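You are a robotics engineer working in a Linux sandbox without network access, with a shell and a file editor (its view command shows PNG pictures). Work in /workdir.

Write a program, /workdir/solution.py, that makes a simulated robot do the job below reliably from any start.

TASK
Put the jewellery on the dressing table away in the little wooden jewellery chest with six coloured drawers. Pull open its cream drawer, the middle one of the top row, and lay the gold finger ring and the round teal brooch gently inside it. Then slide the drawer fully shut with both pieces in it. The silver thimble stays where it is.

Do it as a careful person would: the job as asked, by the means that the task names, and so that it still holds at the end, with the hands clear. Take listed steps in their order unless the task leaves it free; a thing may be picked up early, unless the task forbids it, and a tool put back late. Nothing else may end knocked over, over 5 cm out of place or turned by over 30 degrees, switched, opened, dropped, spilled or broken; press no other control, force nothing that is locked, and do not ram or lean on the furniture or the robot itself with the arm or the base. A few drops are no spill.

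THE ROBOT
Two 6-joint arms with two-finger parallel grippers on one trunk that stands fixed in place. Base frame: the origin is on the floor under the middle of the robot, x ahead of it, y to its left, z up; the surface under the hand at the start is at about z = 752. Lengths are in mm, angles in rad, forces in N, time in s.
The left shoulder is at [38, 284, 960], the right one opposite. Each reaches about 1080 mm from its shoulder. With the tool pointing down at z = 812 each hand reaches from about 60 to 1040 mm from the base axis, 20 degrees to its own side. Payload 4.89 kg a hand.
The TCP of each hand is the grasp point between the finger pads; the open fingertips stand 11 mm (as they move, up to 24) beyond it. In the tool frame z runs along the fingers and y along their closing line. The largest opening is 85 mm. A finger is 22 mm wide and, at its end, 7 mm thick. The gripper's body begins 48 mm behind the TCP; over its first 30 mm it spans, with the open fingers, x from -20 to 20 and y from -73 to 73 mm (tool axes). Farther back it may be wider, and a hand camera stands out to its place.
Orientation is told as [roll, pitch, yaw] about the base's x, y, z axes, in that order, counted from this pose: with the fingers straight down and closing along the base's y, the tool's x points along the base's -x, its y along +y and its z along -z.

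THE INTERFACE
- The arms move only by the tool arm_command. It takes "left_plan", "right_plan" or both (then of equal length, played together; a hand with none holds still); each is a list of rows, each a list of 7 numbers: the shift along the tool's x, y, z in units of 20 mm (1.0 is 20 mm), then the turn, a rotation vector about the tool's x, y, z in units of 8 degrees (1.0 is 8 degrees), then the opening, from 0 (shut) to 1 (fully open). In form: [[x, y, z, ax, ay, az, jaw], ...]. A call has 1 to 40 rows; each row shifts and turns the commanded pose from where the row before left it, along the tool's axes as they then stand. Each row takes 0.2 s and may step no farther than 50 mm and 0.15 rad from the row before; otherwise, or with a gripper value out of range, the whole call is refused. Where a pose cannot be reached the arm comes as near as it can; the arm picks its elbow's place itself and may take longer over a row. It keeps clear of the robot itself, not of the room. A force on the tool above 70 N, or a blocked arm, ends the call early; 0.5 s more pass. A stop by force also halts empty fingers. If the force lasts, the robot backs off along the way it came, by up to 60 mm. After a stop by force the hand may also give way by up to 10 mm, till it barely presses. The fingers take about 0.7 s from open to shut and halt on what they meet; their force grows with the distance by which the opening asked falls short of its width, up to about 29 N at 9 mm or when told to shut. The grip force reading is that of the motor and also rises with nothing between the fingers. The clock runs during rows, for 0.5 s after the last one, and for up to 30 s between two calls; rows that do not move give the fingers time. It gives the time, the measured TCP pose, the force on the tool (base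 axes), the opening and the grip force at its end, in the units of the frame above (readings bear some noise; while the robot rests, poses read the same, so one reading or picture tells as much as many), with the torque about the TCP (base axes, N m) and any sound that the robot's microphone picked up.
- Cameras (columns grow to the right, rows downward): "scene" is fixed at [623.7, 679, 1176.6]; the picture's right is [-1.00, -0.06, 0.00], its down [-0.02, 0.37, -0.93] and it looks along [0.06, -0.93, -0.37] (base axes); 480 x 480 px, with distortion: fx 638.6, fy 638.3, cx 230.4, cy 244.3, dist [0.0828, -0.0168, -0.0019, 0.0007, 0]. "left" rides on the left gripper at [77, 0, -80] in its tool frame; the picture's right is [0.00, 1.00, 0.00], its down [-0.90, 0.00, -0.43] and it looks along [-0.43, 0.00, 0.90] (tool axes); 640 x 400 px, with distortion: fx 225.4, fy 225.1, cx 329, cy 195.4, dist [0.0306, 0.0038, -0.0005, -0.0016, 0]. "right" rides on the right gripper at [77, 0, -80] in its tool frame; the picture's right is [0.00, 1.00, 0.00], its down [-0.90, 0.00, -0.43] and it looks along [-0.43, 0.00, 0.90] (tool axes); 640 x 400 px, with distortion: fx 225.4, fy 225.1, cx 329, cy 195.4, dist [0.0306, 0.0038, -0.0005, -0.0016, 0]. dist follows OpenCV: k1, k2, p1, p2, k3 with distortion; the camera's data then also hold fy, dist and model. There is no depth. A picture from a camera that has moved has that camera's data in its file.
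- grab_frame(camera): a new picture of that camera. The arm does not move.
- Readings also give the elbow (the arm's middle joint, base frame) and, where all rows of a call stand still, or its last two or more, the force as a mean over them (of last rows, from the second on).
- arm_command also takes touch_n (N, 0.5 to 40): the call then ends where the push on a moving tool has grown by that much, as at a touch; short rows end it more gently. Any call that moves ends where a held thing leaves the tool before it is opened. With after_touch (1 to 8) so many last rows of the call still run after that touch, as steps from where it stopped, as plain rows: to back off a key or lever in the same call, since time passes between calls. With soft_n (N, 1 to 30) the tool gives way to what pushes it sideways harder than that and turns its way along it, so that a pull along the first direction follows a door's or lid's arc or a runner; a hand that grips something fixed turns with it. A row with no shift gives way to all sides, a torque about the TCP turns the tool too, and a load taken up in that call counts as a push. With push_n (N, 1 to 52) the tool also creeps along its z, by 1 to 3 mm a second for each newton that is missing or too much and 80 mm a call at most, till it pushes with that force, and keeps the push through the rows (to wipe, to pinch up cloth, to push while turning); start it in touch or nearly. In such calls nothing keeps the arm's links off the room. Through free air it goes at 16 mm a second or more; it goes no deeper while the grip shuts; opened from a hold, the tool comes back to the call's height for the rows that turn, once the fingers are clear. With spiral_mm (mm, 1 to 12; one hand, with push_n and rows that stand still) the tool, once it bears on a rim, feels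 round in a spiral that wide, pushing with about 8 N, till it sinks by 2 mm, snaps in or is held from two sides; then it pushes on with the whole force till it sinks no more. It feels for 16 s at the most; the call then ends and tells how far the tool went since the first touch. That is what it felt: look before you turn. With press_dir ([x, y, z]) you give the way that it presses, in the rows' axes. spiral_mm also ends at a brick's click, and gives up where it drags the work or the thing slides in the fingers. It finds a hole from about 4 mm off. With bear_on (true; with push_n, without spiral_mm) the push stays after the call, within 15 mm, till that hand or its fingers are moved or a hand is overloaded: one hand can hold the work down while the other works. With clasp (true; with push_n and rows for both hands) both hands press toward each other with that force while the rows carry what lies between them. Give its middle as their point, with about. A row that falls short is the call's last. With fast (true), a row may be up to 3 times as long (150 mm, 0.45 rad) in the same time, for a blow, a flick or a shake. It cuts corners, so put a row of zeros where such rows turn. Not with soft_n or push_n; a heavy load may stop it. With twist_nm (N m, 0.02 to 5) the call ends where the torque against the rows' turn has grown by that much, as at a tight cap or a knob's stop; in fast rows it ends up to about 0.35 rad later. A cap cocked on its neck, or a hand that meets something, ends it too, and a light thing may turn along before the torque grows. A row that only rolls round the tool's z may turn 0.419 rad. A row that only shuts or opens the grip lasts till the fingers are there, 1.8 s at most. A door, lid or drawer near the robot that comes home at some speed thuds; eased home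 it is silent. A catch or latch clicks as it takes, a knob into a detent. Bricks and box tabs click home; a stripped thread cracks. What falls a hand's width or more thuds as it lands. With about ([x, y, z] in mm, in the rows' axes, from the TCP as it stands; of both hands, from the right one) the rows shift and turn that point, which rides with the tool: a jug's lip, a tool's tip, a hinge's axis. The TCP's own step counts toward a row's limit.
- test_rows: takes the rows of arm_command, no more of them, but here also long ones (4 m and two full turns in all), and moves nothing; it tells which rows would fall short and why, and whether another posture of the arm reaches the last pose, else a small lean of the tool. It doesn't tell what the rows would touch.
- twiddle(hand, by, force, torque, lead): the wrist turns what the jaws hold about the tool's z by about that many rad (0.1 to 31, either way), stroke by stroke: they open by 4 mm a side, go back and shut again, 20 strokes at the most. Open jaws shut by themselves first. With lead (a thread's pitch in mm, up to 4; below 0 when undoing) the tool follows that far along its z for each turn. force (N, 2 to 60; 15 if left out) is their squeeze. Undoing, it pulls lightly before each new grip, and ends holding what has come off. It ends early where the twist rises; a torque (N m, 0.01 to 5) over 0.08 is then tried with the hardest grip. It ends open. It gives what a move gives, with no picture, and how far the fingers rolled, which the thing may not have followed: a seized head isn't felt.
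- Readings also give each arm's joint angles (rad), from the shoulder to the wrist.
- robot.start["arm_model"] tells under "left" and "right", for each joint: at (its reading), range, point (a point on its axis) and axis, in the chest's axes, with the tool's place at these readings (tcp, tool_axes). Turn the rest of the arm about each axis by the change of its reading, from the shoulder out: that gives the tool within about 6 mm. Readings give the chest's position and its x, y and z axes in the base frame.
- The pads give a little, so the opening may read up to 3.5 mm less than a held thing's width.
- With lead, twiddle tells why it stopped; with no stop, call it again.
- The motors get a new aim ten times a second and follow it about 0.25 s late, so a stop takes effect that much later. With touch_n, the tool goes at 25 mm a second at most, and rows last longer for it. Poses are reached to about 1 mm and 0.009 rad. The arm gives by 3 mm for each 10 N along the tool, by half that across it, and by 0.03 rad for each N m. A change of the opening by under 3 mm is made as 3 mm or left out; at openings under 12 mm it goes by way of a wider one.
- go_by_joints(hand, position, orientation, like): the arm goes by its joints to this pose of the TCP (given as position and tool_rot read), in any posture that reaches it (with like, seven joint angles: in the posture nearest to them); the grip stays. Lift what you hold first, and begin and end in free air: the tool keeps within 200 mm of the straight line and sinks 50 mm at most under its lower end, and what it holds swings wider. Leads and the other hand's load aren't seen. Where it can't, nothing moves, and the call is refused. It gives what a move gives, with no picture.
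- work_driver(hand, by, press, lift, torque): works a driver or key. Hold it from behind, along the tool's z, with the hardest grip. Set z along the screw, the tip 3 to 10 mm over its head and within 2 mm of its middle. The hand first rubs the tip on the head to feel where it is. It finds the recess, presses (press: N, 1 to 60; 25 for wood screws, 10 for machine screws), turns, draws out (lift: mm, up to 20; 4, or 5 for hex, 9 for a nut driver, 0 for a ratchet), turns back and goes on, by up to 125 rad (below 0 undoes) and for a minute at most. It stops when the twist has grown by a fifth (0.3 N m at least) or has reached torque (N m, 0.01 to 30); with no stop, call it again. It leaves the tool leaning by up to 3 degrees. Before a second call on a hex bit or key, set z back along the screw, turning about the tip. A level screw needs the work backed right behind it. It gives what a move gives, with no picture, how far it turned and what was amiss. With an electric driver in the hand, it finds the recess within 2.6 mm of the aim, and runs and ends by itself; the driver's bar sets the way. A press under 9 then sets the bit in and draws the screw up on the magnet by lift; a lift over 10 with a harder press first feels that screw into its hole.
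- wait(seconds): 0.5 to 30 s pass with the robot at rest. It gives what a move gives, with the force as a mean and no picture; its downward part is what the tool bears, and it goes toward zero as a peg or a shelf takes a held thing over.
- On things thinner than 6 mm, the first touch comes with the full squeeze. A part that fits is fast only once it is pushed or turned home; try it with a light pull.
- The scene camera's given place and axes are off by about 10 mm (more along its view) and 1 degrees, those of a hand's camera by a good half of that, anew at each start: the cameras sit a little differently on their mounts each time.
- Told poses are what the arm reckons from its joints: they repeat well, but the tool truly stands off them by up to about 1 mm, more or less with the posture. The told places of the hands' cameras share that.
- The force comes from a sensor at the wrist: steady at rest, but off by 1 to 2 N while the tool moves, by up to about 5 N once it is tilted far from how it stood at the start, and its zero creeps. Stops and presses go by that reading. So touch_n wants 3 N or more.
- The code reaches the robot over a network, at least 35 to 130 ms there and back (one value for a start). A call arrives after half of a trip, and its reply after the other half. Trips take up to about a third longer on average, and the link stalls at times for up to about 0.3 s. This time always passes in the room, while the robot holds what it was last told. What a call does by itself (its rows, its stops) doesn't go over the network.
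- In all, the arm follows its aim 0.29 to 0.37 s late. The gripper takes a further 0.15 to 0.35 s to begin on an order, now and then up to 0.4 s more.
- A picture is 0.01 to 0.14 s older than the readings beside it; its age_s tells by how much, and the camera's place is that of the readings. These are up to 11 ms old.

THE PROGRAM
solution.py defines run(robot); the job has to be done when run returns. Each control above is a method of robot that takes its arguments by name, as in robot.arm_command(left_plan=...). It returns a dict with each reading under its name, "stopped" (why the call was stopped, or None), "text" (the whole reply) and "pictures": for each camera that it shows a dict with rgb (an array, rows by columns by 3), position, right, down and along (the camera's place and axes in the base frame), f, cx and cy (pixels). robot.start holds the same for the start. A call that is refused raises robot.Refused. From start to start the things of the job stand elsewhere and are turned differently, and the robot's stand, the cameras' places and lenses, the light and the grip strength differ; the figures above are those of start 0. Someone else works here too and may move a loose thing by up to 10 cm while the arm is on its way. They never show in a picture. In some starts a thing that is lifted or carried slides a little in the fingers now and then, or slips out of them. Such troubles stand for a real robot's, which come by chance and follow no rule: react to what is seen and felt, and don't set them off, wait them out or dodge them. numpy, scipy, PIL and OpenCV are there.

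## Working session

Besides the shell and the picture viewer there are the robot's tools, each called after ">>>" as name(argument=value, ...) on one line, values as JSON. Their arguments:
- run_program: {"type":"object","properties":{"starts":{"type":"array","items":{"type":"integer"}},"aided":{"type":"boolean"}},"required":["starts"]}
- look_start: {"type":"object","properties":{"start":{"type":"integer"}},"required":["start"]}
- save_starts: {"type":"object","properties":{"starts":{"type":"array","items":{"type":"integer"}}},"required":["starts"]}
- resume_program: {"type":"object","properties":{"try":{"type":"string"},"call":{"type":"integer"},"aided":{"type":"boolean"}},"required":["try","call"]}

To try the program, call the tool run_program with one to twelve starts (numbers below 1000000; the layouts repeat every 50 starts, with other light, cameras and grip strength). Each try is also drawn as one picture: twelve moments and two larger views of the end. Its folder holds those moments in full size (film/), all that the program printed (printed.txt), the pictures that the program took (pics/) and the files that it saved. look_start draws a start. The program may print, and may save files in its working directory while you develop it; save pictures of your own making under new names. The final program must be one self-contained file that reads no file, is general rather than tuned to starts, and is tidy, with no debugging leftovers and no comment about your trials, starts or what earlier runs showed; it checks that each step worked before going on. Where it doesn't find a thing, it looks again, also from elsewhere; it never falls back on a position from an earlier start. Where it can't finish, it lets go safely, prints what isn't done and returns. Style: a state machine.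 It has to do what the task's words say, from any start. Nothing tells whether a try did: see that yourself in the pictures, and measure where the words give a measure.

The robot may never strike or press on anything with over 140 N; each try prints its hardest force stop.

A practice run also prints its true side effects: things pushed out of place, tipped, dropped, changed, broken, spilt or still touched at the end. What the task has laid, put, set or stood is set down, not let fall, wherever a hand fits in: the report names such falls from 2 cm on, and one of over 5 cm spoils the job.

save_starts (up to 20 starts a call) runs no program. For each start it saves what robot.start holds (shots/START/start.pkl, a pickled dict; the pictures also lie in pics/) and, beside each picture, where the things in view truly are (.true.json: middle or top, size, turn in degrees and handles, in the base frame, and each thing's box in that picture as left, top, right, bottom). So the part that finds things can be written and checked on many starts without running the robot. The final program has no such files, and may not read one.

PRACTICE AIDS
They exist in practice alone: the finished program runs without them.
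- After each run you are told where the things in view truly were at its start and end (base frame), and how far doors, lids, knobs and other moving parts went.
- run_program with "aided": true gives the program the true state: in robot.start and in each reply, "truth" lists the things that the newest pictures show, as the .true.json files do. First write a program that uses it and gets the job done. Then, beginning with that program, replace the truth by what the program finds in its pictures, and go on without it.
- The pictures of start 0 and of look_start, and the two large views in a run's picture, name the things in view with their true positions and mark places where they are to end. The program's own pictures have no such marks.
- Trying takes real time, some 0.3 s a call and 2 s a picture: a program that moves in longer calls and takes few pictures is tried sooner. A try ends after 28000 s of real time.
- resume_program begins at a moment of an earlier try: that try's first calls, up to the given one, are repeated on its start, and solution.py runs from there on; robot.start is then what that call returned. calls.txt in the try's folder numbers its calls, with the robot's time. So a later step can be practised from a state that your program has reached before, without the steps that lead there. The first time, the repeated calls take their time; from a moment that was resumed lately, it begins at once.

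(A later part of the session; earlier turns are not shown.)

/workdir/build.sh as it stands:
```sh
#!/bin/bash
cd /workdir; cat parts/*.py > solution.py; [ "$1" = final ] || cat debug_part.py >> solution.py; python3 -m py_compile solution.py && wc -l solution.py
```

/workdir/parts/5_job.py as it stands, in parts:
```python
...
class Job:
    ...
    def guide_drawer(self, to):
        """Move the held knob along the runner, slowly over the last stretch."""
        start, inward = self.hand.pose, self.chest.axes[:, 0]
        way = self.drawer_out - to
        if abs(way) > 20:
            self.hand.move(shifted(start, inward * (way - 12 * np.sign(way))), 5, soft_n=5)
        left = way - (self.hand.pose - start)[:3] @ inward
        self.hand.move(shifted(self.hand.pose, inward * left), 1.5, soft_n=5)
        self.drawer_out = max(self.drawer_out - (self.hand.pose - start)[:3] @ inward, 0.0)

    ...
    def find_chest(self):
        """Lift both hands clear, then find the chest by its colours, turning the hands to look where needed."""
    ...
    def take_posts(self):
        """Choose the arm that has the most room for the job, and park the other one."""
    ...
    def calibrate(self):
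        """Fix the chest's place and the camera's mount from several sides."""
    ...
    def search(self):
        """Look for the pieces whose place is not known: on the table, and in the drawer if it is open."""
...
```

```bash
cd /workdir; for s in 12 6 7 23 0 14; do echo "== $s"; grep STATE runs/016_start$s/dbg.txt | awk '{printf "%s(%s) ", $2,$3}'; echo; grep -E "SHORT|STOP|sound|heard" runs/016_start$s/dbg.txt; done; sed -n '/STATE pick brooch/,$p' runs/016_start14/dbg.txt
```

```text
== 12
find_chest(call) take_posts(call) calibrate(call) search(call) pick(ring) set_aside(ring) open_drawer(call) pick(ring) lay_in(ring) pick(brooch) lay_in(brooch) shut_drawer(call) finish(call) 
== 6
find_chest(call) take_posts(call) calibrate(call) search(call) pick(brooch) set_aside(brooch) open_drawer(call) pick(ring) lay_in(ring) pick(brooch) lay_in(brooch) shut_drawer(call) finish(call) 
== 7
find_chest(call) take_posts(call) calibrate(call) search(call) pick(ring) set_aside(ring) open_drawer(call) pick(ring) lay_in(ring) pick(brooch) lay_in(brooch) shut_drawer(call) finish(call) 
== 23
find_chest(call) take_posts(call) calibrate(call) search(call) open_drawer(call) pick(ring) lay_in(ring) pick(brooch) lay_in(brooch) shut_drawer(call) finish(call) 
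== 0
find_chest(call) take_posts(call) calibrate(call) search(call) open_drawer(call) pick(ring) lay_in(ring) pick(brooch) lay_in(brooch) shut_drawer(call) finish(call) 
== 14
find_chest(call) take_posts(call) calibrate(call) search(call) open_drawer(call) pick(ring) lay_in(ring) pick(brooch) lay_in(brooch) shut_drawer(call) finish(call) 
   mv l 131.0 8 {'soft_n': 5} [-21.5, 0.6, 110.5, -0.3, 17.3] F [-5.7, 3.8, 1.5] w 14.0 g 24.2   heard: thud
STATE pick brooch call 52
   mv l 83.3 1  [-5.3, 0.9, 174.6, -0.0, 16.0] F [0.4, 0.5, 0.3] w 44.5 g 0.1  
   mv l 86.2 11  [-149.9, -38.2, 66.5, -0.6, 17.8] F [-0.1, 0.4, 1.0] w 44.5 g 0.2  
  look 13
  find brooch 0.995 [764.1, 11.3, 753.7] [-137.8, -38.3, 2.0]
  small [[762.0, 19.0]]
   mv l 87.7 3  [-136.7, -38.4, 40.5, -0.6, 17.9] F [0.0, 0.4, 0.6] w 44.5 g 0.1  
   mv l 88.9 3 {'touch_n': 4} [-136.1, -38.3, 30.7, -0.5, 18.3] F [0.1, 0.4, 1.0] w 44.5 g 0.0  
   mv l 91.2 10 {'touch_n': 3} [-136.0, -38.2, 24.6, -0.6, 17.9] F [0.0, 0.0, 1.1] w 44.5 g 0.1  touch
   mv l 92.1 1  [-136.2, -38.1, 25.5, -0.6, 17.9] F [0.2, -0.1, 0.2] w 44.5 g 0.1  
   mv l 93.4 1  [-136.5, -38.1, 26.4, -0.6, 18.0] F [0.4, -1.2, 2.6] w 27.6 g 2.5  
   mv l 94.4 2  [-136.6, -38.1, 26.4, -0.6, 18.0] F [0.3, -1.0, 3.0] w 27.6 g 2.4  
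   mv l 96.0 4  [-145.9, -38.3, 54.1, -0.6, 17.9] F [0.1, 0.3, 0.2] w 27.6 g 2.5  
STATE lay_in brooch call 62
   mv l 101.0 17  [-75.6, 0.7, 147.8, -0.1, 8.1] F [0.0, 0.1, 0.7] w 27.6 g 2.4  
  look 14
  fit [889.2, -57.7, 751.7] -44.2 39
  spot [898.23, -50.55, 748.8, -0.84] 1.5
  fit [889.2, -57.6, 751.7] -44.2 38
   mv l 103.0 1  [-76.0, 0.3, 146.9, 0.3, 8.2] F [0.1, 0.1, 0.5] w 27.6 g 2.5  
   mv l 105.7 10 {'touch_n': 4} [-68.1, 0.0, 107.1, 0.2, 7.7] F [-0.1, 0.3, 0.5] w 27.6 g 2.5  
   mv l 109.4 15 {'touch_n': 3} [-69.9, -0.0, 97.5, -0.2, 8.2] F [0.1, 0.5, 1.4] w 27.6 g 2.8  
   mv l 110.7 1  [-69.9, -0.0, 97.0, -0.4, 8.5] F [0.8, 0.4, 1.7] w 34.5 g 0.0  
   mv l 112.5 6  [-75.8, 0.8, 146.9, 0.2, 7.8] F [0.2, 0.1, -0.2] w 34.5 g 0.0  
   mv l 113.8 3  [-5.0, -0.5, 174.3, 0.2, 15.7] F [0.3, 0.7, 0.0] w 34.5 g 0.1  
   mv l 115.3 1  [-5.1, -0.4, 174.5, 0.2, 15.7] F [0.1, 0.5, 0.4] w 84.8 g 0.1  
  look 15
  fit [889.1, -58.4, 751.7] -44.3 34
  spot [892.64, -54.79, 756.8, -0.79] 1.7
  fit [889.1, -58.4, 751.7] -44.3 34
  find brooch 0.524 [836.9, -6.8, 825.7] [-73.3, 0.4, 74.0]
STATE shut_drawer  call 72
   mv l 117.6 5  [-137.6, 0.2, 162.3, -0.4, 18.2] F [0.5, 0.1, 0.1] w 84.8 g 0.1  
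  look 16
  fit [889.3, -55.9, 751.7] -44.9 57
  spot [895.36, -60.86, 747.2, -0.76] 2.2
  fit [889.3, -55.9, 751.7] -44.9 57
   mv l 119.6 1  [-135.8, -3.0, 162.4, 0.2, 18.3] F [0.3, 0.4, 0.4] w 40.0 g 0.1  
   mv l 120.7 2  [-129.6, 0.4, 140.7, 0.2, 18.3] F [0.1, 0.4, 0.8] w 40.4 g 0.1  
   mv l 122.9 8 {'touch_n': 5} [-120.6, 0.5, 110.5, -0.3, 17.6] F [-0.2, 0.5, 0.8] w 40.0 g 0.1  
   mv l 124.4 1  [-120.6, 0.3, 110.6, -0.3, 17.6] F [-0.3, 0.1, 0.8] w 14.0 g 23.7  
   mv l 128.7 18 {'soft_n': 5} [-31.5, -0.1, 110.5, -0.2, 17.5] F [-0.6, 0.4, 2.9] w 14.0 g 24.4  
   mv l 131.0 8 {'soft_n': 5} [-21.5, 0.6, 110.5, -0.3, 17.3] F [-5.7, 3.8, 1.5] w 14.0 g 24.2   heard: thud
   mv l 132.7 1  [-21.6, 0.7, 110.5, -0.3, 17.3] F [0.2, 0.4, 0.6] w 40.0 g 0.0  
   mv l 134.0 3  [-34.0, -0.2, 153.2, -0.3, 17.6] F [0.5, -0.1, -0.1] w 40.0 g 0.2  
   mv l 135.2 3  [-59.9, -0.1, 184.8, 0.1, 5.6] F [0.3, 0.4, -0.1] w 40.0 g 0.1  
   mv l 136.9 1  [-60.0, -0.1, 184.9, 0.1, 5.6] F [0.6, 0.2, -0.3] w 85.2 g 0.0  
  look 17
  fit [890.1, -56.5, 751.7] -45.3 86
  drawer [0.5, 0.76]
STATE finish  call 85
   mv l 139.0 6  [-170.4, -90.2, 259.4, 0.0, 0.3] F [0.3, 0.3, 0.1] w 85.2 g 0.0  
  look 18
```

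View /workdir/runs/016_start14/film.png

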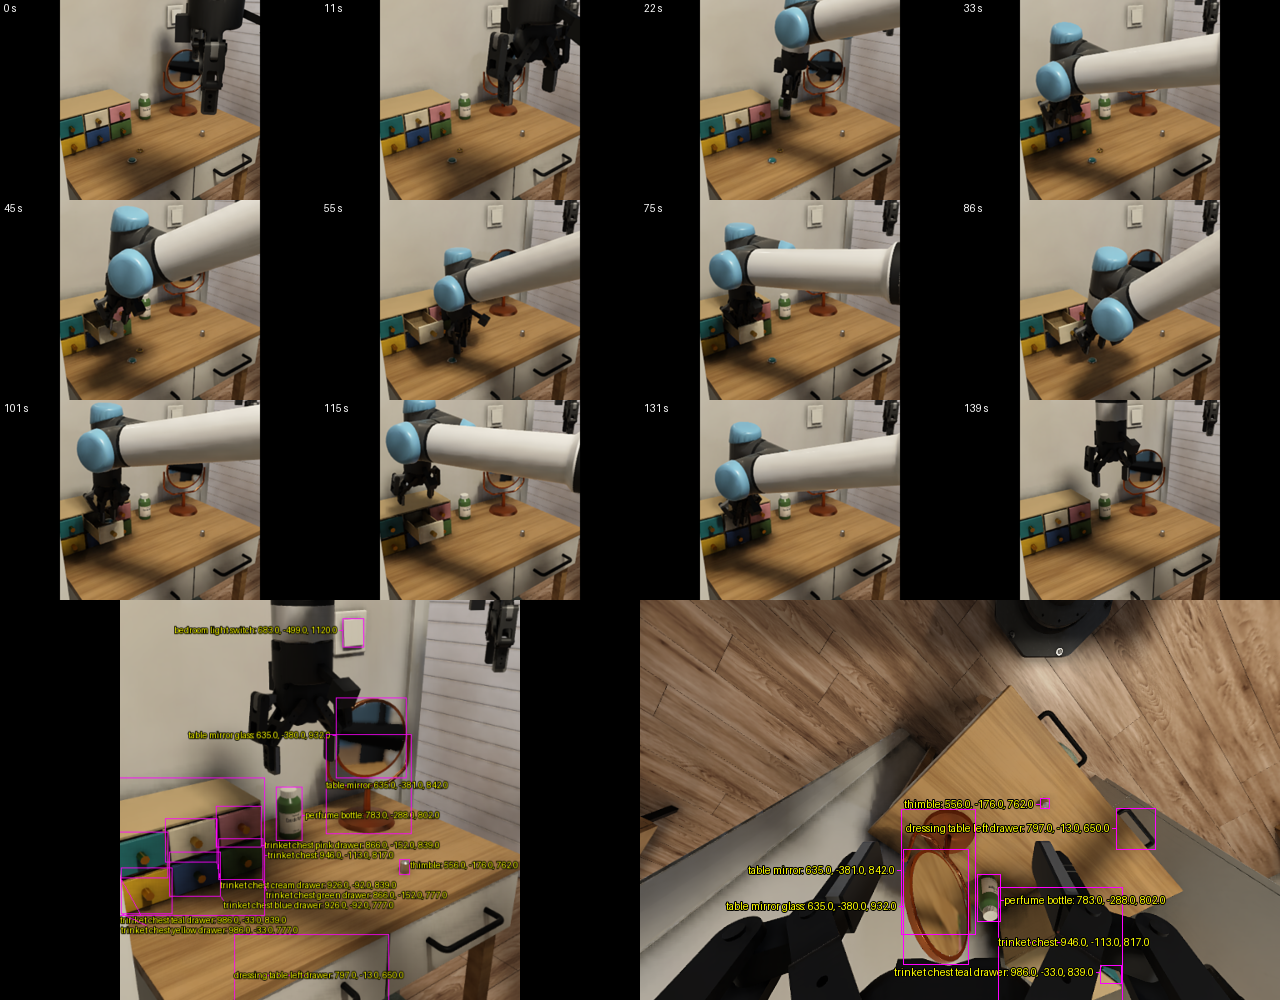

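```bash
cd /workdir && sed -i 's/self.hand.move(shifted(self.hand.pose, inward \* left), 1.5, soft_n=5)/self.hand.move(shifted(self.hand.pose, inward * left), 0.8, soft_n=5)/' parts/5_job.py && ./build.sh
cat > brief.sh <<'EOF'
#!/bin/bash
# usage: brief.sh 017
for d in /workdir/runs/$1_start*; do echo "== $(basename $d)"; grep STATE $d/dbg.txt | awk '{printf "%s(%s) ", $2,($3=="call"?"":$3)}' | sed 's/find_chest() take_posts() calibrate() search() /.. /'; echo; grep -E "SHORT|STOP|sound|heard" $d/dbg.txt | cut -c1-260; done
EOF
chmod +x brief.sh
```

```text
1256 solution.py
```

>>> run_program(starts=[10,13,21,25,18,11,4,5,8,16])

```text
start 10: the program ran to its end; ended at 91 s after 57 calls; force stops 0; side effects: ring was dropped, not set down; picture: runs/017_start10/film.png
truly, at the start (base frame, mm): trinket chest cream drawer middle [783.0, 170.0, 839.0], slid to 0.0 (shut 0.0, open 100.0); finger ring middle [540.0, -68.0, 754.0], turned 118.0 degrees; brooch middle [560.0, 150.0, 757.0], turned 70.0 degrees; thimble middle [581.0, -150.0, 762.0], turned -90.0 degrees; table mirror glass middle [818.0, -220.0, 932.0], turned to 0.0 degrees (shut 0.0, open 60.0); trinket chest pink drawer middle [783.0, 85.0, 839.0], slid to 0.0 (shut 0.0, open 100.0); trinket chest green drawer middle [783.0, 85.0, 777.0], slid to 0.0 (shut 0.0, open 100.0); perfume bottle middle [858.0, -50.0, 802.0], turned -90.0 degrees; table mirror middle [818.0, -221.0, 842.0], turned -105.0 degrees; trinket chest middle [811.0, 170.0, 817.0], turned -90.0 degrees; trinket chest blue drawer middle [783.0, 170.0, 777.0], slid to 0.0 (shut 0.0, open 100.0)
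truly, at the end (base frame, mm): trinket chest cream drawer middle [783.0, 170.0, 839.0], slid to 0.0 (shut 0.0, open 100.0); finger ring middle [775.0, -77.0, 754.0], turned -20.0 degrees; brooch middle [560.0, 150.0, 757.0], turned 70.0 degrees; trinket chest pink drawer middle [783.0, 85.0, 839.0], slid to 0.0 (shut 0.0, open 100.0); trinket chest green drawer middle [783.0, 85.0, 777.0], slid to 0.0 (shut 0.0, open 100.0); trinket chest teal drawer middle [783.0, 254.0, 839.0], slid to 0.0 (shut 0.0, open 100.0); trinket chest blue drawer middle [783.0, 170.0, 777.0], slid to 0.0 (shut 0.0, open 100.0); trinket chest middle [811.0, 170.0, 817.0], turned -90.0 degrees; thimble middle [581.0, -150.0, 762.0], turned -90.0 degrees; trinket chest yellow drawer middle [783.0, 254.0, 777.0], slid to 0.0 (shut 0.0, open 100.0); dressing table left drawer middle [673.0, 155.0, 650.0], slid to 0.0 (shut 0.0, open 289.0); perfume bottle middle [858.0, -50.0, 802.0], turned -90.0 degrees; table mirror glass middle [818.0, -220.0, 932.0], turned to 0.0 degrees (shut 0.0, open 60.0)
truly, parts that move: trinket chest cream drawer slides from 0 (shut) to 100 (open) mm: 0 at the start, 0 to 96.4 on the way, 0 at the end; table mirror glass turns from 0 (shut) to 60 (open) degrees: 0 at the start, 0 to 0 on the way, 0 at the end; trinket chest pink drawer slides from 0 (shut) to 100 (open) mm: 0 at the start, 0 to 0 on the way, 0 at the end; trinket chest green drawer slides from 0 (shut) to 100 (open) mm: 0 at the start, 0 to 0 on the way, 0 at the end; trinket chest blue drawer slides from 0 (shut) to 100 (open) mm: 0 at the start, 0 to 0 on the way, 0 at the end; trinket chest teal drawer slides from 0 (shut) to 100 (open) mm: 0 at the start, 0 to 0 on the way, 0 at the end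; trinket chest yellow drawer slides from 0 (shut) to 100 (open) mm: 0 at the start, 0 to 0 on the way, 0 at the end; dressing table left drawer slides from 0 (shut) to 289 (open) mm: 0 at the start, 0 to 0 on the way, 0 at the end
The ring slipped out of the fingers; looking for it.
Not finished, as the hand cannot get at the ring: the ring is not in the drawer; the brooch is not in the drawer.

start 13: the program ran to its end; ended at 24 s after 17 calls; force stops 0; side effects: none; picture: runs/017_start13/film.png
truly, at the start (base frame, mm): trinket chest cream drawer middle [742.0, 170.0, 839.0], slid to 0.0 (shut 0.0, open 100.0); finger ring middle [627.0, 34.0, 754.0], turned 62.0 degrees; brooch middle [491.0, 148.0, 757.0], turned 44.0 degrees; thimble middle [540.0, -150.0, 762.0], turned -90.0 degrees; table mirror glass middle [768.0, -220.0, 932.0], turned to 0.0 degrees (shut 0.0, open 60.0); trinket chest pink drawer middle [742.0, 85.0, 839.0], slid to 0.0 (shut 0.0, open 100.0); perfume bottle middle [808.0, -50.0, 802.0], turned -90.0 degrees; trinket chest green drawer middle [742.0, 85.0, 777.0], slid to 0.0 (shut 0.0, open 100.0); table mirror middle [768.0, -221.0, 842.0], turned -105.0 degrees; trinket chest middle [770.0, 170.0, 817.0], turned -90.0 degrees; trinket chest blue drawer middle [742.0, 170.0, 777.0], slid to 0.0 (shut 0.0, open 100.0); dressing table right drawer middle [623.0, -175.0, 650.0], slid to 0.0 (shut 0.0, open 289.0); trinket chest teal drawer middle [742.0, 255.0, 839.0], slid to 0.0 (shut 0.0, open 100.0); dressing table left drawer middle [623.0, 155.0, 650.0], slid to 0.0 (shut 0.0, open 289.0); right wardrobe door middle [327.0, 660.0, 1140.0], turned to 0.0 degrees (shut 0.0, open 108.0); trinket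 chest yellow drawer middle [742.0, 255.0, 777.0], slid to 0.0 (shut 0.0, open 100.0)
truly, at the end (base frame, mm): trinket chest cream drawer middle [742.0, 170.0, 839.0], slid to 0.0 (shut 0.0, open 100.0); finger ring middle [627.0, 34.0, 754.0], turned 62.0 degrees; brooch middle [491.0, 148.0, 757.0], turned 44.0 degrees; trinket chest pink drawer middle [742.0, 85.0, 839.0], slid to 0.0 (shut 0.0, open 100.0); trinket chest green drawer middle [742.0, 85.0, 777.0], slid to 0.0 (shut 0.0, open 100.0); trinket chest teal drawer middle [742.0, 255.0, 839.0], slid to 0.0 (shut 0.0, open 100.0); trinket chest blue drawer middle [742.0, 170.0, 777.0], slid to 0.0 (shut 0.0, open 100.0); trinket chest middle [770.0, 170.0, 817.0], turned -90.0 degrees; thimble middle [540.0, -150.0, 762.0], turned -90.0 degrees; trinket chest yellow drawer middle [742.0, 255.0, 777.0], slid to 0.0 (shut 0.0, open 100.0); perfume bottle middle [808.0, -50.0, 802.0], turned -90.0 degrees; dressing table left drawer middle [623.0, 155.0, 650.0], slid to 0.0 (shut 0.0, open 289.0); table mirror glass middle [768.0, -220.0, 932.0], turned to 0.0 degrees (shut 0.0, open 60.0)
truly, parts that move: trinket chest cream drawer slides from 0 (shut) to 100 (open) mm: 0 at the start, 0 to 0 on the way, 0 at the end; table mirror glass turns from 0 (shut) to 60 (open) degrees: 0 at the start, 0 to 0 on the way, 0 at the end; trinket chest pink drawer slides from 0 (shut) to 100 (open) mm: 0 at the start, 0 to 0 on the way, 0 at the end; trinket chest green drawer slides from 0 (shut) to 100 (open) mm: 0 at the start, 0 to 0 on the way, 0 at the end; trinket chest blue drawer slides from 0 (shut) to 100 (open) mm: 0 at the start, 0 to 0 on the way, 0 at the end; dressing table right drawer slides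 from 0 (shut) to 289 (open) mm: 0 at the start, 0 to 0 on the way, 0 at the end; trinket chest teal drawer slides from 0 (shut) to 100 (open) mm: 0 at the start, 0 to 0 on the way, 0 at the end; dressing table left drawer slides from 0 (shut) to 289 (open) mm: 0 at the start, 0 to 0 on the way, 0 at the end
Not finished, as the hand cannot get at the ring: the ring is not in the drawer; the brooch is not in the drawer.

start 21: the program ran to its end; ended at 140 s after 82 calls; force stops 0; side effects: none; picture: runs/017_start21/film.png
truly, at the start (base frame, mm): trinket chest cream drawer middle [936.0, 170.0, 839.0], slid to 0.0 (shut 0.0, open 100.0); finger ring middle [660.0, 56.0, 754.0], turned 0.0 degrees; brooch middle [782.0, -141.0, 757.0], turned 178.0 degrees; table mirror glass middle [918.0, -220.0, 932.0], turned to 0.0 degrees (shut 0.0, open 60.0); thimble middle [734.0, -150.0, 762.0], turned -90.0 degrees; right wardrobe door middle [477.0, 660.0, 1140.0], turned to 0.0 degrees (shut 0.0, open 108.0); table mirror middle [918.0, -221.0, 842.0], turned -105.0 degrees
truly, at the end (base frame, mm): trinket chest cream drawer middle [936.0, 171.0, 839.0], slid to 0.0 (shut 0.0, open 100.0); finger ring middle [962.0, 173.0, 826.0], turned -1.0 degrees; brooch middle [925.0, 171.0, 829.0], turned 178.0 degrees; trinket chest pink drawer middle [936.0, 86.0, 839.0], slid to 0.0 (shut 0.0, open 100.0); trinket chest green drawer middle [936.0, 86.0, 777.0], slid to 0.0 (shut 0.0, open 100.0); trinket chest teal drawer middle [937.0, 256.0, 839.0], slid to 0.0 (shut 0.0, open 100.0); trinket chest blue drawer middle [936.0, 171.0, 777.0], slid to 0.0 (shut 0.0, open 100.0); trinket chest middle [965.0, 171.0, 817.0], turned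 -90.0 degrees; thimble middle [734.0, -150.0, 762.0], turned -90.0 degrees; perfume bottle middle [958.0, -50.0, 802.0], turned -90.0 degrees; right wardrobe door middle [477.0, 660.0, 1140.0], turned to 0.0 degrees (shut 0.0, open 108.0); trinket chest yellow drawer middle [937.0, 256.0, 777.0], slid to 0.0 (shut 0.0, open 100.0); table mirror glass middle [918.0, -220.0, 932.0], turned to 0.0 degrees (shut 0.0, open 60.0); dressing table left drawer middle [773.0, 155.0, 650.0], slid to 0.0 (shut 0.0, open 289.0); table mirror middle [918.0, -221.0, 842.0], turned -105.0 degrees; dressing table right drawer middle [773.0, -175.0, 650.0], slid to 0.0 (shut 0.0, open 289.0)
truly, parts that move: trinket chest cream drawer slides from 0 (shut) to 100 (open) mm: 0 at the start, 0 to 98.7 on the way, 0 at the end; table mirror glass turns from 0 (shut) to 60 (open) degrees: 0 at the start, 0 to 0 on the way, 0 at the end; right wardrobe door turns from 0 (shut) to 108 (open) degrees: 0 at the start, 0 to 0 on the way, 0 at the end; trinket chest pink drawer slides from 0 (shut) to 100 (open) mm: 0 at the start, 0 to 0 on the way, 0 at the end; trinket chest green drawer slides from 0 (shut) to 100 (open) mm: 0 at the start, 0 to 0 on the way, 0 at the end; trinket chest teal drawer slides from 0 (shut) to 100 (open) mm: 0 at the start, 0 to 0 on the way, 0 at the end; trinket chest blue drawer slides from 0 (shut) to 100 (open) mm: 0 at the start, 0 to 0 on the way, 0 at the end; trinket chest yellow drawer slides from 0 (shut) to 100 (open) mm: 0 at the start, 0 to 0 on the way, 0 at the end
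Done: the ring and the brooch are in the cream drawer, and it is shut.

start 25: the program ran to its end; ended at 141 s after 86 calls; force stops 0; side effects: none; picture: runs/017_start25/film.png
truly, at the start (base frame, mm): trinket chest cream drawer middle [1000.0, 70.0, 839.0], slid to 0.0 (shut 0.0, open 100.0); finger ring middle [758.0, 33.0, 754.0], turned 176.0 degrees; brooch middle [845.0, -99.0, 757.0], turned 86.0 degrees; right wardrobe door middle [577.0, 560.0, 1140.0], turned to 0.0 degrees (shut 0.0, open 108.0); thimble middle [798.0, -250.0, 762.0], turned -90.0 degrees; table mirror glass middle [1018.0, -320.0, 932.0], turned to 0.0 degrees (shut 0.0, open 60.0)
truly, at the end (base frame, mm): trinket chest cream drawer middle [1000.0, 72.0, 839.0], slid to 0.0 (shut 0.0, open 100.0); finger ring middle [1026.0, 71.0, 826.0], turned 179.0 degrees; brooch middle [988.0, 74.0, 829.0], turned 84.0 degrees; trinket chest pink drawer middle [999.0, -12.0, 839.0], slid to 0.0 (shut 0.0, open 100.0); right wardrobe door middle [577.0, 560.0, 1140.0], turned to 0.0 degrees (shut 0.0, open 108.0); trinket chest green drawer middle [999.0, -12.0, 777.0], slid to 0.0 (shut 0.0, open 100.0); trinket chest teal drawer middle [1002.0, 157.0, 839.0], slid to 0.0 (shut 0.0, open 100.0); trinket chest blue drawer middle [1000.0, 72.0, 777.0], slid to 0.0 (shut 0.0, open 100.0); trinket chest middle [1029.0, 72.0, 817.0], turned -91.0 degrees; thimble middle [798.0, -250.0, 762.0], turned -90.0 degrees; trinket chest yellow drawer middle [1002.0, 157.0, 777.0], slid to 0.0 (shut 0.0, open 100.0); perfume bottle middle [1058.0, -150.0, 802.0], turned -90.0 degrees; dressing table left drawer middle [873.0, 55.0, 650.0], slid to 0.0 (shut 0.0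, open 289.0); table mirror glass middle [1018.0, -320.0, 932.0], turned to 0.0 degrees (shut 0.0, open 60.0)
truly, parts that move: trinket chest cream drawer slides from 0 (shut) to 100 (open) mm: 0 at the start, 0 to 98.2 on the way, 0 at the end; right wardrobe door turns from 0 (shut) to 108 (open) degrees: 0 at the start, 0 to 0 on the way, 0 at the end; table mirror glass turns from 0 (shut) to 60 (open) degrees: 0 at the start, 0 to 0 on the way, 0 at the end; trinket chest pink drawer slides from 0 (shut) to 100 (open) mm: 0 at the start, 0 to 0 on the way, 0 at the end; trinket chest green drawer slides from 0 (shut) to 100 (open) mm: 0 at the start, 0 to 0 on the way, 0 at the end; trinket chest teal drawer slides from 0 (shut) to 100 (open) mm: 0 at the start, 0 to 0 on the way, 0 at the end; trinket chest blue drawer slides from 0 (shut) to 100 (open) mm: 0 at the start, 0 to 0 on the way, 0 at the end; trinket chest yellow drawer slides from 0 (shut) to 100 (open) mm: 0 at the start, 0 to 0 on the way, 0 at the end
Done: the ring and the brooch are in the cream drawer, and it is shut.

start 18: the program ran to its end; ended at 144 s after 85 calls; force stops 0; side effects: none; picture: runs/017_start18/film.png
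truly, at the start (base frame, mm): trinket chest cream drawer middle [997.0, -21.0, 839.0], slid to 0.0 (shut 0.0, open 100.0); finger ring middle [646.0, -25.0, 754.0], turned 90.0 degrees; brooch middle [724.0, -95.0, 757.0], turned 131.0 degrees; table mirror glass middle [706.0, -310.0, 932.0], turned to 0.0 degrees (shut 0.0, open 60.0); thimble middle [628.0, -105.0, 762.0], turned -135.0 degrees; table mirror middle [705.0, -310.0, 842.0], turned -150.0 degrees; perfume bottle middle [854.0, -218.0, 802.0], turned -135.0 degrees; dressing table right drawer middle [635.0, -175.0, 650.0], slid to 0.0 (shut 0.0, open 289.0); trinket chest pink drawer middle [937.0, -81.0, 839.0], slid to 0.0 (shut 0.0, open 100.0)
truly, at the end (base frame, mm): trinket chest cream drawer middle [997.0, -21.0, 839.0], slid to 0.0 (shut 0.0, open 100.0); finger ring middle [1010.0, -36.0, 826.0], turned 86.0 degrees; trinket chest pink drawer middle [937.0, -81.0, 839.0], slid to 0.0 (shut 0.0, open 100.0); table mirror glass middle [706.0, -310.0, 932.0], turned to 0.0 degrees (shut 0.0, open 60.0); trinket chest green drawer middle [937.0, -81.0, 777.0], slid to 0.0 (shut 0.0, open 100.0); trinket chest teal drawer middle [1057.0, 39.0, 839.0], slid to 0.0 (shut 0.0, open 100.0); trinket chest blue drawer middle [997.0, -21.0, 777.0], slid to 0.0 (shut 0.0, open 100.0); trinket chest middle [1017.0, -41.0, 817.0], turned -135.0 degrees; thimble middle [628.0, -105.0, 762.0], turned -135.0 degrees; trinket chest yellow drawer middle [1057.0, 39.0, 777.0], slid to 0.0 (shut 0.0, open 100.0); perfume bottle middle [854.0, -218.0, 802.0], turned -135.0 degrees; dressing table left drawer middle [868.0, 58.0, 650.0], slid to 0.0 (shut 0.0, open 289.0); table mirror middle [705.0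, -310.0, 842.0], turned -150.0 degrees
truly, parts that move: trinket chest cream drawer slides from 0 (shut) to 100 (open) mm: 0 at the start, 0 to 97.8 on the way, 0 at the end; table mirror glass turns from 0 (shut) to 60 (open) degrees: 0 at the start, 0 to 0 on the way, 0 at the end; dressing table right drawer slides from 0 (shut) to 289 (open) mm: 0 at the start, 0 to 0 on the way, 0 at the end; trinket chest pink drawer slides from 0 (shut) to 100 (open) mm: 0 at the start, 0 to 0 on the way, 0 at the end; bedroom light switch turns from 0 (shut) to 10 (open) degrees: 10 at the start, 10 to 10 on the way, 10 at the end; trinket chest green drawer slides from 0 (shut) to 100 (open) mm: 0 at the start, 0 to 0 on the way, 0 at the end; trinket chest teal drawer slides from 0 (shut) to 100 (open) mm: 0 at the start, 0 to 0 on the way, 0 at the end; trinket chest blue drawer slides from 0 (shut) to 100 (open) mm: 0 at the start, 0 to 0 on the way, 0 at the end
Done: the ring and the brooch are in the cream drawer, and it is shut.

start 11: the program ran to its end; ended at 151 s after 88 calls; force stops 0; side effects: none; picture: runs/017_start11/film.png
truly, at the start (base frame, mm): trinket chest cream drawer middle [983.0, -35.0, 839.0], slid to 0.0 (shut 0.0, open 100.0); finger ring middle [716.0, -73.0, 754.0], turned -51.0 degrees; brooch middle [595.0, -42.0, 757.0], turned 114.0 degrees; table mirror glass middle [706.0, -310.0, 932.0], turned to 0.0 degrees (shut 0.0, open 60.0); bedroom light switch middle [754.0, -429.0, 1120.0], turned to 10.0 degrees (shut 0.0, open 10.0); table mirror middle [705.0, -310.0, 842.0], turned -150.0 degrees; thimble middle [614.0, -119.0, 762.0], turned -135.0 degrees; perfume bottle middle [854.0, -218.0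, 802.0], turned -135.0 degrees; dressing table right drawer middle [635.0, -175.0, 650.0], slid to 0.0 (shut 0.0, open 289.0); trinket chest pink drawer middle [923.0, -95.0, 839.0], slid to 0.0 (shut 0.0, open 100.0); trinket chest green drawer middle [923.0, -95.0, 777.0], slid to 0.0 (shut 0.0, open 100.0)
truly, at the end (base frame, mm): trinket chest cream drawer middle [982.0, -35.0, 839.0], slid to 0.0 (shut 0.0, open 100.0); table mirror glass middle [706.0, -310.0, 932.0], turned to 0.0 degrees (shut 0.0, open 60.0); trinket chest pink drawer middle [923.0, -96.0, 839.0], slid to 0.0 (shut 0.0, open 100.0); bedroom light switch middle [754.0, -429.0, 1120.0], turned to 10.0 degrees (shut 0.0, open 10.0); trinket chest green drawer middle [923.0, -96.0, 777.0], slid to 0.0 (shut 0.0, open 100.0); trinket chest teal drawer middle [1042.0, 25.0, 839.0], slid to 0.0 (shut 0.0, open 100.0); trinket chest blue drawer middle [982.0, -35.0, 777.0], slid to 0.0 (shut 0.0, open 100.0); trinket chest middle [1003.0, -55.0, 817.0], turned -135.0 degrees; thimble middle [614.0, -119.0, 762.0], turned -135.0 degrees; perfume bottle middle [854.0, -218.0, 802.0], turned -135.0 degrees; trinket chest yellow drawer middle [1042.0, 25.0, 777.0], slid to 0.0 (shut 0.0, open 100.0); dressing table left drawer middle [868.0, 58.0, 650.0], slid to 0.0 (shut 0.0, open 289.0); table mirror middle [705.0, -310.0, 842.0], turned -150.0 degrees; dressing table right drawer middle [635.0, -175.0, 650.0], slid to 0.0 (shut 0.0, open 289.0)
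truly, parts that move: trinket chest cream drawer slides from 0 (shut) to 100 (open) mm: 0 at the start, 0 to 97.7 on the way, 0 at the end; table mirror glass turns from 0 (shut) to 60 (open) degrees: 0 at the start, 0 to 0 on the way, 0 at the end; bedroom light switch turns from 0 (shut) to 10 (open) degrees: 10 at the start, 10 to 10 on the way, 10 at the end; dressing table right drawer slides from 0 (shut) to 289 (open) mm: 0 at the start, 0 to 0 on the way, 0 at the end; trinket chest pink drawer slides from 0 (shut) to 100 (open) mm: 0 at the start, 0 to 0 on the way, 0 at the end; trinket chest green drawer slides from 0 (shut) to 100 (open) mm: 0 at the start, 0 to 0 on the way, 0 at the end; trinket chest teal drawer slides from 0 (shut) to 100 (open) mm: 0 at the start, 0 to 0 on the way, 0 at the end; trinket chest blue drawer slides from 0 (shut) to 100 (open) mm: 0 at the start, 0 to 0 on the way, 0 at the end
Done: the ring and the brooch are in the cream drawer, and it is shut.

start 4: the program ran to its end; ended at 146 s after 87 calls; force stops 0; side effects: none; picture: runs/017_start4/film.png
truly, at the start (base frame, mm): trinket chest cream drawer middle [883.0, 170.0, 839.0], slid to 0.0 (shut 0.0, open 100.0); finger ring middle [748.0, -65.0, 754.0], turned -81.0 degrees; brooch middle [738.0, -153.0, 757.0], turned 147.0 degrees; thimble middle [681.0, -150.0, 762.0], turned -90.0 degrees; right wardrobe door middle [477.0, 660.0, 1140.0], turned to 0.0 degrees (shut 0.0, open 108.0); table mirror glass middle [918.0, -220.0, 932.0], turned to 0.0 degrees (shut 0.0, open 60.0); trinket chest pink drawer middle [883.0, 85.0, 839.0], slid to 0.0 (shut 0.0, open 100.0); dressing table right drawer middle [773.0, -175.0, 650.0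], slid to 0.0 (shut 0.0, open 289.0)
truly, at the end (base frame, mm): trinket chest cream drawer middle [883.0, 171.0, 839.0], slid to 0.0 (shut 0.0, open 100.0); finger ring middle [901.0, 171.0, 826.0], turned -61.0 degrees; brooch middle [870.0, 171.0, 829.0], turned 176.0 degrees; trinket chest pink drawer middle [882.0, 86.0, 839.0], slid to 0.0 (shut 0.0, open 100.0); trinket chest green drawer middle [882.0, 86.0, 777.0], slid to 0.0 (shut 0.0, open 100.0); trinket chest teal drawer middle [883.0, 255.0, 839.0], slid to 0.0 (shut 0.0, open 100.0); trinket chest blue drawer middle [883.0, 171.0, 777.0], slid to 0.0 (shut 0.0, open 100.0); trinket chest middle [911.0, 171.0, 817.0], turned -90.0 degrees; thimble middle [681.0, -150.0, 762.0], turned -90.0 degrees; trinket chest yellow drawer middle [883.0, 255.0, 777.0], slid to 0.0 (shut 0.0, open 100.0); dressing table left drawer middle [773.0, 155.0, 650.0], slid to 0.0 (shut 0.0, open 289.0); perfume bottle middle [958.0, -50.0, 802.0], turned -90.0 degrees; right wardrobe door middle [477.0, 660.0, 1140.0], turned to 0.0 degrees (shut 0.0, open 108.0); table mirror glass middle [918.0, -220.0, 932.0], turned to 0.0 degrees (shut 0.0, open 60.0)
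truly, parts that move: trinket chest cream drawer slides from 0 (shut) to 100 (open) mm: 0 at the start, 0 to 97.9 on the way, 0 at the end; right wardrobe door turns from 0 (shut) to 108 (open) degrees: 0 at the start, 0 to 0 on the way, 0 at the end; table mirror glass turns from 0 (shut) to 60 (open) degrees: 0 at the start, 0 to 0 on the way, 0 at the end; trinket chest pink drawer slides from 0 (shut) to 100 (open) mm: 0 at the start, 0 to 0 on the way, 0 at the end; dressing table right drawer slides from 0 (shut) to 289 (open) mm: 0 at the start, 0 to 0 on the way, 0 at the end; trinket chest green drawer slides from 0 (shut) to 100 (open) mm: 0 at the start, 0 to 0 on the way, 0 at the end; trinket chest teal drawer slides from 0 (shut) to 100 (open) mm: 0 at the start, 0 to 0 on the way, 0 at the end; trinket chest blue drawer slides from 0 (shut) to 100 (open) mm: 0 at the start, 0 to 0 on the way, 0 at the end
Done: the ring and the brooch are in the cream drawer, and it is shut.

start 5: the program ran to its end; ended at 139 s after 82 calls; force stops 0; side effects: none; picture: runs/017_start5/film.png
truly, at the start (base frame, mm): trinket chest cream drawer middle [924.0, -23.0, 839.0], slid to 0.0 (shut 0.0, open 100.0); finger ring middle [717.0, -41.0, 754.0], turned 75.0 degrees; brooch middle [505.0, -61.0, 757.0], turned 15.0 degrees; table mirror glass middle [635.0, -310.0, 932.0], turned to 0.0 degrees (shut 0.0, open 60.0); bedroom light switch middle [683.0, -429.0, 1120.0], turned to 10.0 degrees (shut 0.0, open 10.0); table mirror middle [635.0, -310.0, 842.0], turned -150.0 degrees; thimble middle [555.0, -107.0, 762.0], turned -135.0 degrees; perfume bottle middle [783.0, -218.0, 802.0], turned -135.0 degrees; dressing table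 right drawer middle [564.0, -175.0, 650.0], slid to 0.0 (shut 0.0, open 289.0); trinket chest pink drawer middle [864.0, -83.0, 839.0], slid to 0.0 (shut 0.0, open 100.0); trinket chest green drawer middle [864.0, -83.0, 777.0], slid to 0.0 (shut 0.0, open 100.0)
truly, at the end (base frame, mm): trinket chest cream drawer middle [924.0, -23.0, 839.0], slid to 0.0 (shut 0.0, open 100.0); finger ring middle [933.0, -32.0, 826.0], turned 75.0 degrees; table mirror glass middle [635.0, -310.0, 932.0], turned to 0.0 degrees (shut 0.0, open 60.0); bedroom light switch middle [683.0, -429.0, 1120.0], turned to 10.0 degrees (shut 0.0, open 10.0); trinket chest pink drawer middle [864.0, -83.0, 839.0], slid to 0.0 (shut 0.0, open 100.0); trinket chest green drawer middle [864.0, -83.0, 777.0], slid to 0.0 (shut 0.0, open 100.0); trinket chest teal drawer middle [984.0, 36.0, 839.0], slid to 0.0 (shut 0.0, open 100.0); trinket chest blue drawer middle [924.0, -23.0, 777.0], slid to 0.0 (shut 0.0, open 100.0); trinket chest middle [944.0, -43.0, 817.0], turned -135.0 degrees; thimble middle [555.0, -107.0, 762.0], turned -135.0 degrees; table mirror middle [635.0, -310.0, 842.0], turned -150.0 degrees; perfume bottle middle [783.0, -218.0, 802.0], turned -135.0 degrees; trinket chest yellow drawer middle [984.0, 36.0, 777.0], slid to 0.0 (shut 0.0, open 100.0); dressing table left drawer middle [797.0, 58.0, 650.0], slid to 0.0 (shut 0.0, open 289.0)
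truly, parts that move: trinket chest cream drawer slides from 0 (shut) to 100 (open) mm: 0 at the start, 0 to 97.3 on the way, 0 at the end; table mirror glass turns from 0 (shut) to 60 (open) degrees: 0 at the start, 0 to 0 on the way, 0 at the end; bedroom light switch turns from 0 (shut) to 10 (open) degrees: 10 at the start, 10 to 10 on the way, 10 at the end; dressing table right drawer slides from 0 (shut) to 289 (open) mm: 0 at the start, 0 to 0 on the way, 0 at the end; trinket chest pink drawer slides from 0 (shut) to 100 (open) mm: 0 at the start, 0 to 0 on the way, 0 at the end; trinket chest green drawer slides from 0 (shut) to 100 (open) mm: 0 at the start, 0 to 0 on the way, 0 at the end; trinket chest teal drawer slides from 0 (shut) to 100 (open) mm: 0 at the start, 0 to 0 on the way, 0 at the end; trinket chest blue drawer slides from 0 (shut) to 100 (open) mm: 0 at the start, 0 to 0 on the way, 0 at the end
Done: the ring and the brooch are in the cream drawer, and it is shut.

start 8: the program ran to its end; ended at 153 s after 89 calls; force stops 0; side effects: none; picture: runs/017_start8/film.png
truly, at the start (base frame, mm): trinket chest cream drawer middle [770.0, 194.0, 839.0], slid to 0.0 (shut 0.0, open 100.0); finger ring middle [520.0, -108.0, 754.0], turned 30.0 degrees; brooch middle [490.0, -163.0, 757.0], turned -100.0 degrees; table mirror glass middle [768.0, -220.0, 932.0], turned to 0.0 degrees (shut 0.0, open 60.0); table mirror middle [768.0, -221.0, 842.0], turned -105.0 degrees; thimble middle [568.0, -126.0, 762.0], turned -90.0 degrees; perfume bottle middle [808.0, -50.0, 802.0], turned -90.0 degrees; trinket chest pink drawer middle [770.0, 109.0, 839.0], slid to 0.0 (shut 0.0, open 100.0); dressing table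 right drawer middle [623.0, -175.0, 650.0], slid to 0.0 (shut 0.0, open 289.0); trinket chest green drawer middle [770.0, 109.0, 777.0], slid to 0.0 (shut 0.0, open 100.0); dressing table left drawer middle [623.0, 155.0, 650.0], slid to 0.0 (shut 0.0, open 289.0)
truly, at the end (base frame, mm): trinket chest cream drawer middle [769.0, 195.0, 839.0], slid to 0.0 (shut 0.0, open 100.0); finger ring middle [781.0, 196.0, 826.0], turned -2.0 degrees; brooch middle [747.0, 196.0, 829.0], turned -100.0 degrees; trinket chest pink drawer middle [769.0, 110.0, 839.0], slid to 0.0 (shut 0.0, open 100.0); trinket chest green drawer middle [769.0, 110.0, 777.0], slid to 0.0 (shut 0.0, open 100.0); trinket chest teal drawer middle [770.0, 280.0, 839.0], slid to 0.0 (shut 0.0, open 100.0); trinket chest blue drawer middle [769.0, 195.0, 777.0], slid to 0.0 (shut 0.0, open 100.0); trinket chest middle [798.0, 195.0, 817.0], turned -90.0 degrees; thimble middle [568.0, -126.0, 762.0], turned -90.0 degrees; trinket chest yellow drawer middle [770.0, 280.0, 777.0], slid to 0.0 (shut 0.0, open 100.0); perfume bottle middle [808.0, -50.0, 802.0], turned -90.0 degrees; dressing table left drawer middle [623.0, 155.0, 650.0], slid to 0.0 (shut 0.0, open 289.0); table mirror glass middle [768.0, -220.0, 932.0], turned to 0.0 degrees (shut 0.0, open 60.0)
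truly, parts that move: trinket chest cream drawer slides from 0 (shut) to 100 (open) mm: 0 at the start, 0 to 97.8 on the way, 0 at the end; table mirror glass turns from 0 (shut) to 60 (open) degrees: 0 at the start, 0 to 0 on the way, 0 at the end; trinket chest pink drawer slides from 0 (shut) to 100 (open) mm: 0 at the start, 0 to 0 on the way, 0 at the end; dressing table right drawer slides from 0 (shut) to 289 (open) mm: 0 at the start, 0 to 0 on the way, 0 at the end; trinket chest green drawer slides from 0 (shut) to 100 (open) mm: 0 at the start, 0 to 0 on the way, 0 at the end; dressing table left drawer slides from 0 (shut) to 289 (open) mm: 0 at the start, 0 to 0 on the way, 0 at the end; trinket chest teal drawer slides from 0 (shut) to 100 (open) mm: 0 at the start, 0 to 0 on the way, 0 at the end; trinket chest blue drawer slides from 0 (shut) to 100 (open) mm: 0 at the start, 0 to 0 on the way, 0 at the end
Done: the ring and the brooch are in the cream drawer, and it is shut.

start 16: the program ran to its end; ended at 142 s after 82 calls; force stops 0; side effects: none; picture: runs/017_start16/film.png
truly, at the start (base frame, mm): trinket chest cream drawer middle [770.0, 190.0, 839.0], slid to 0.0 (shut 0.0, open 100.0); finger ring middle [532.0, 93.0, 754.0], turned 58.0 degrees; brooch middle [585.0, 12.0, 757.0], turned -44.0 degrees; table mirror glass middle [768.0, -220.0, 932.0], turned to 0.0 degrees (shut 0.0, open 60.0); thimble middle [568.0, -130.0, 762.0], turned -90.0 degrees; table mirror middle [768.0, -221.0, 842.0], turned -105.0 degrees; perfume bottle middle [808.0, -50.0, 802.0], turned -90.0 degrees; trinket chest pink drawer middle [770.0, 105.0, 839.0], slid to 0.0 (shut 0.0, open 100.0); dressing table right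 drawer middle [623.0, -175.0, 650.0], slid to 0.0 (shut 0.0, open 289.0); trinket chest green drawer middle [770.0, 105.0, 777.0], slid to 0.0 (shut 0.0, open 100.0)
truly, at the end (base frame, mm): trinket chest cream drawer middle [770.0, 191.0, 839.0], slid to 0.0 (shut 0.0, open 100.0); finger ring middle [783.0, 192.0, 826.0], turned 60.0 degrees; trinket chest pink drawer middle [769.0, 106.0, 839.0], slid to 0.0 (shut 0.0, open 100.0); trinket chest green drawer middle [769.0, 106.0, 777.0], slid to 0.0 (shut 0.0, open 100.0); trinket chest teal drawer middle [770.0, 275.0, 839.0], slid to 0.0 (shut 0.0, open 100.0); trinket chest blue drawer middle [770.0, 191.0, 777.0], slid to 0.0 (shut 0.0, open 100.0); trinket chest middle [798.0, 191.0, 817.0], turned -90.0 degrees; thimble middle [568.0, -130.0, 762.0], turned -90.0 degrees; trinket chest yellow drawer middle [770.0, 275.0, 777.0], slid to 0.0 (shut 0.0, open 100.0); perfume bottle middle [808.0, -50.0, 802.0], turned -90.0 degrees; dressing table left drawer middle [623.0, 155.0, 650.0], slid to 0.0 (shut 0.0, open 289.0); table mirror glass middle [768.0, -220.0, 932.0], turned to 0.0 degrees (shut 0.0, open 60.0); right wardrobe door middle [327.0, 660.0, 1140.0], turned to 0.0 degrees (shut 0.0, open 108.0)
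truly, parts that move: trinket chest cream drawer slides from 0 (shut) to 100 (open) mm: 0 at the start, 0 to 96.7 on the way, 0 at the end; table mirror glass turns from 0 (shut) to 60 (open) degrees: 0 at the start, 0 to 0 on the way, 0 at the end; trinket chest pink drawer slides from 0 (shut) to 100 (open) mm: 0 at the start, 0 to 0 on the way, 0 at the end; dressing table right drawer slides from 0 (shut) to 289 (open) mm: 0 at the start, 0 to 0 on the way, 0 at the end; trinket chest green drawer slides from 0 (shut) to 100 (open) mm: 0 at the start, 0 to 0 on the way, 0 at the end; right wardrobe door turns from 0 (shut) to 108 (open) degrees: 0 at the start, 0 to 0 on the way, 0 at the end; trinket chest teal drawer slides from 0 (shut) to 100 (open) mm: 0 at the start, 0 to 0 on the way, 0 at the end; trinket chest blue drawer slides from 0 (shut) to 100 (open) mm: 0 at the start, 0 to 0 on the way, 0 at the end
Done: the ring and the brooch are in the cream drawer, and it is shut.
```

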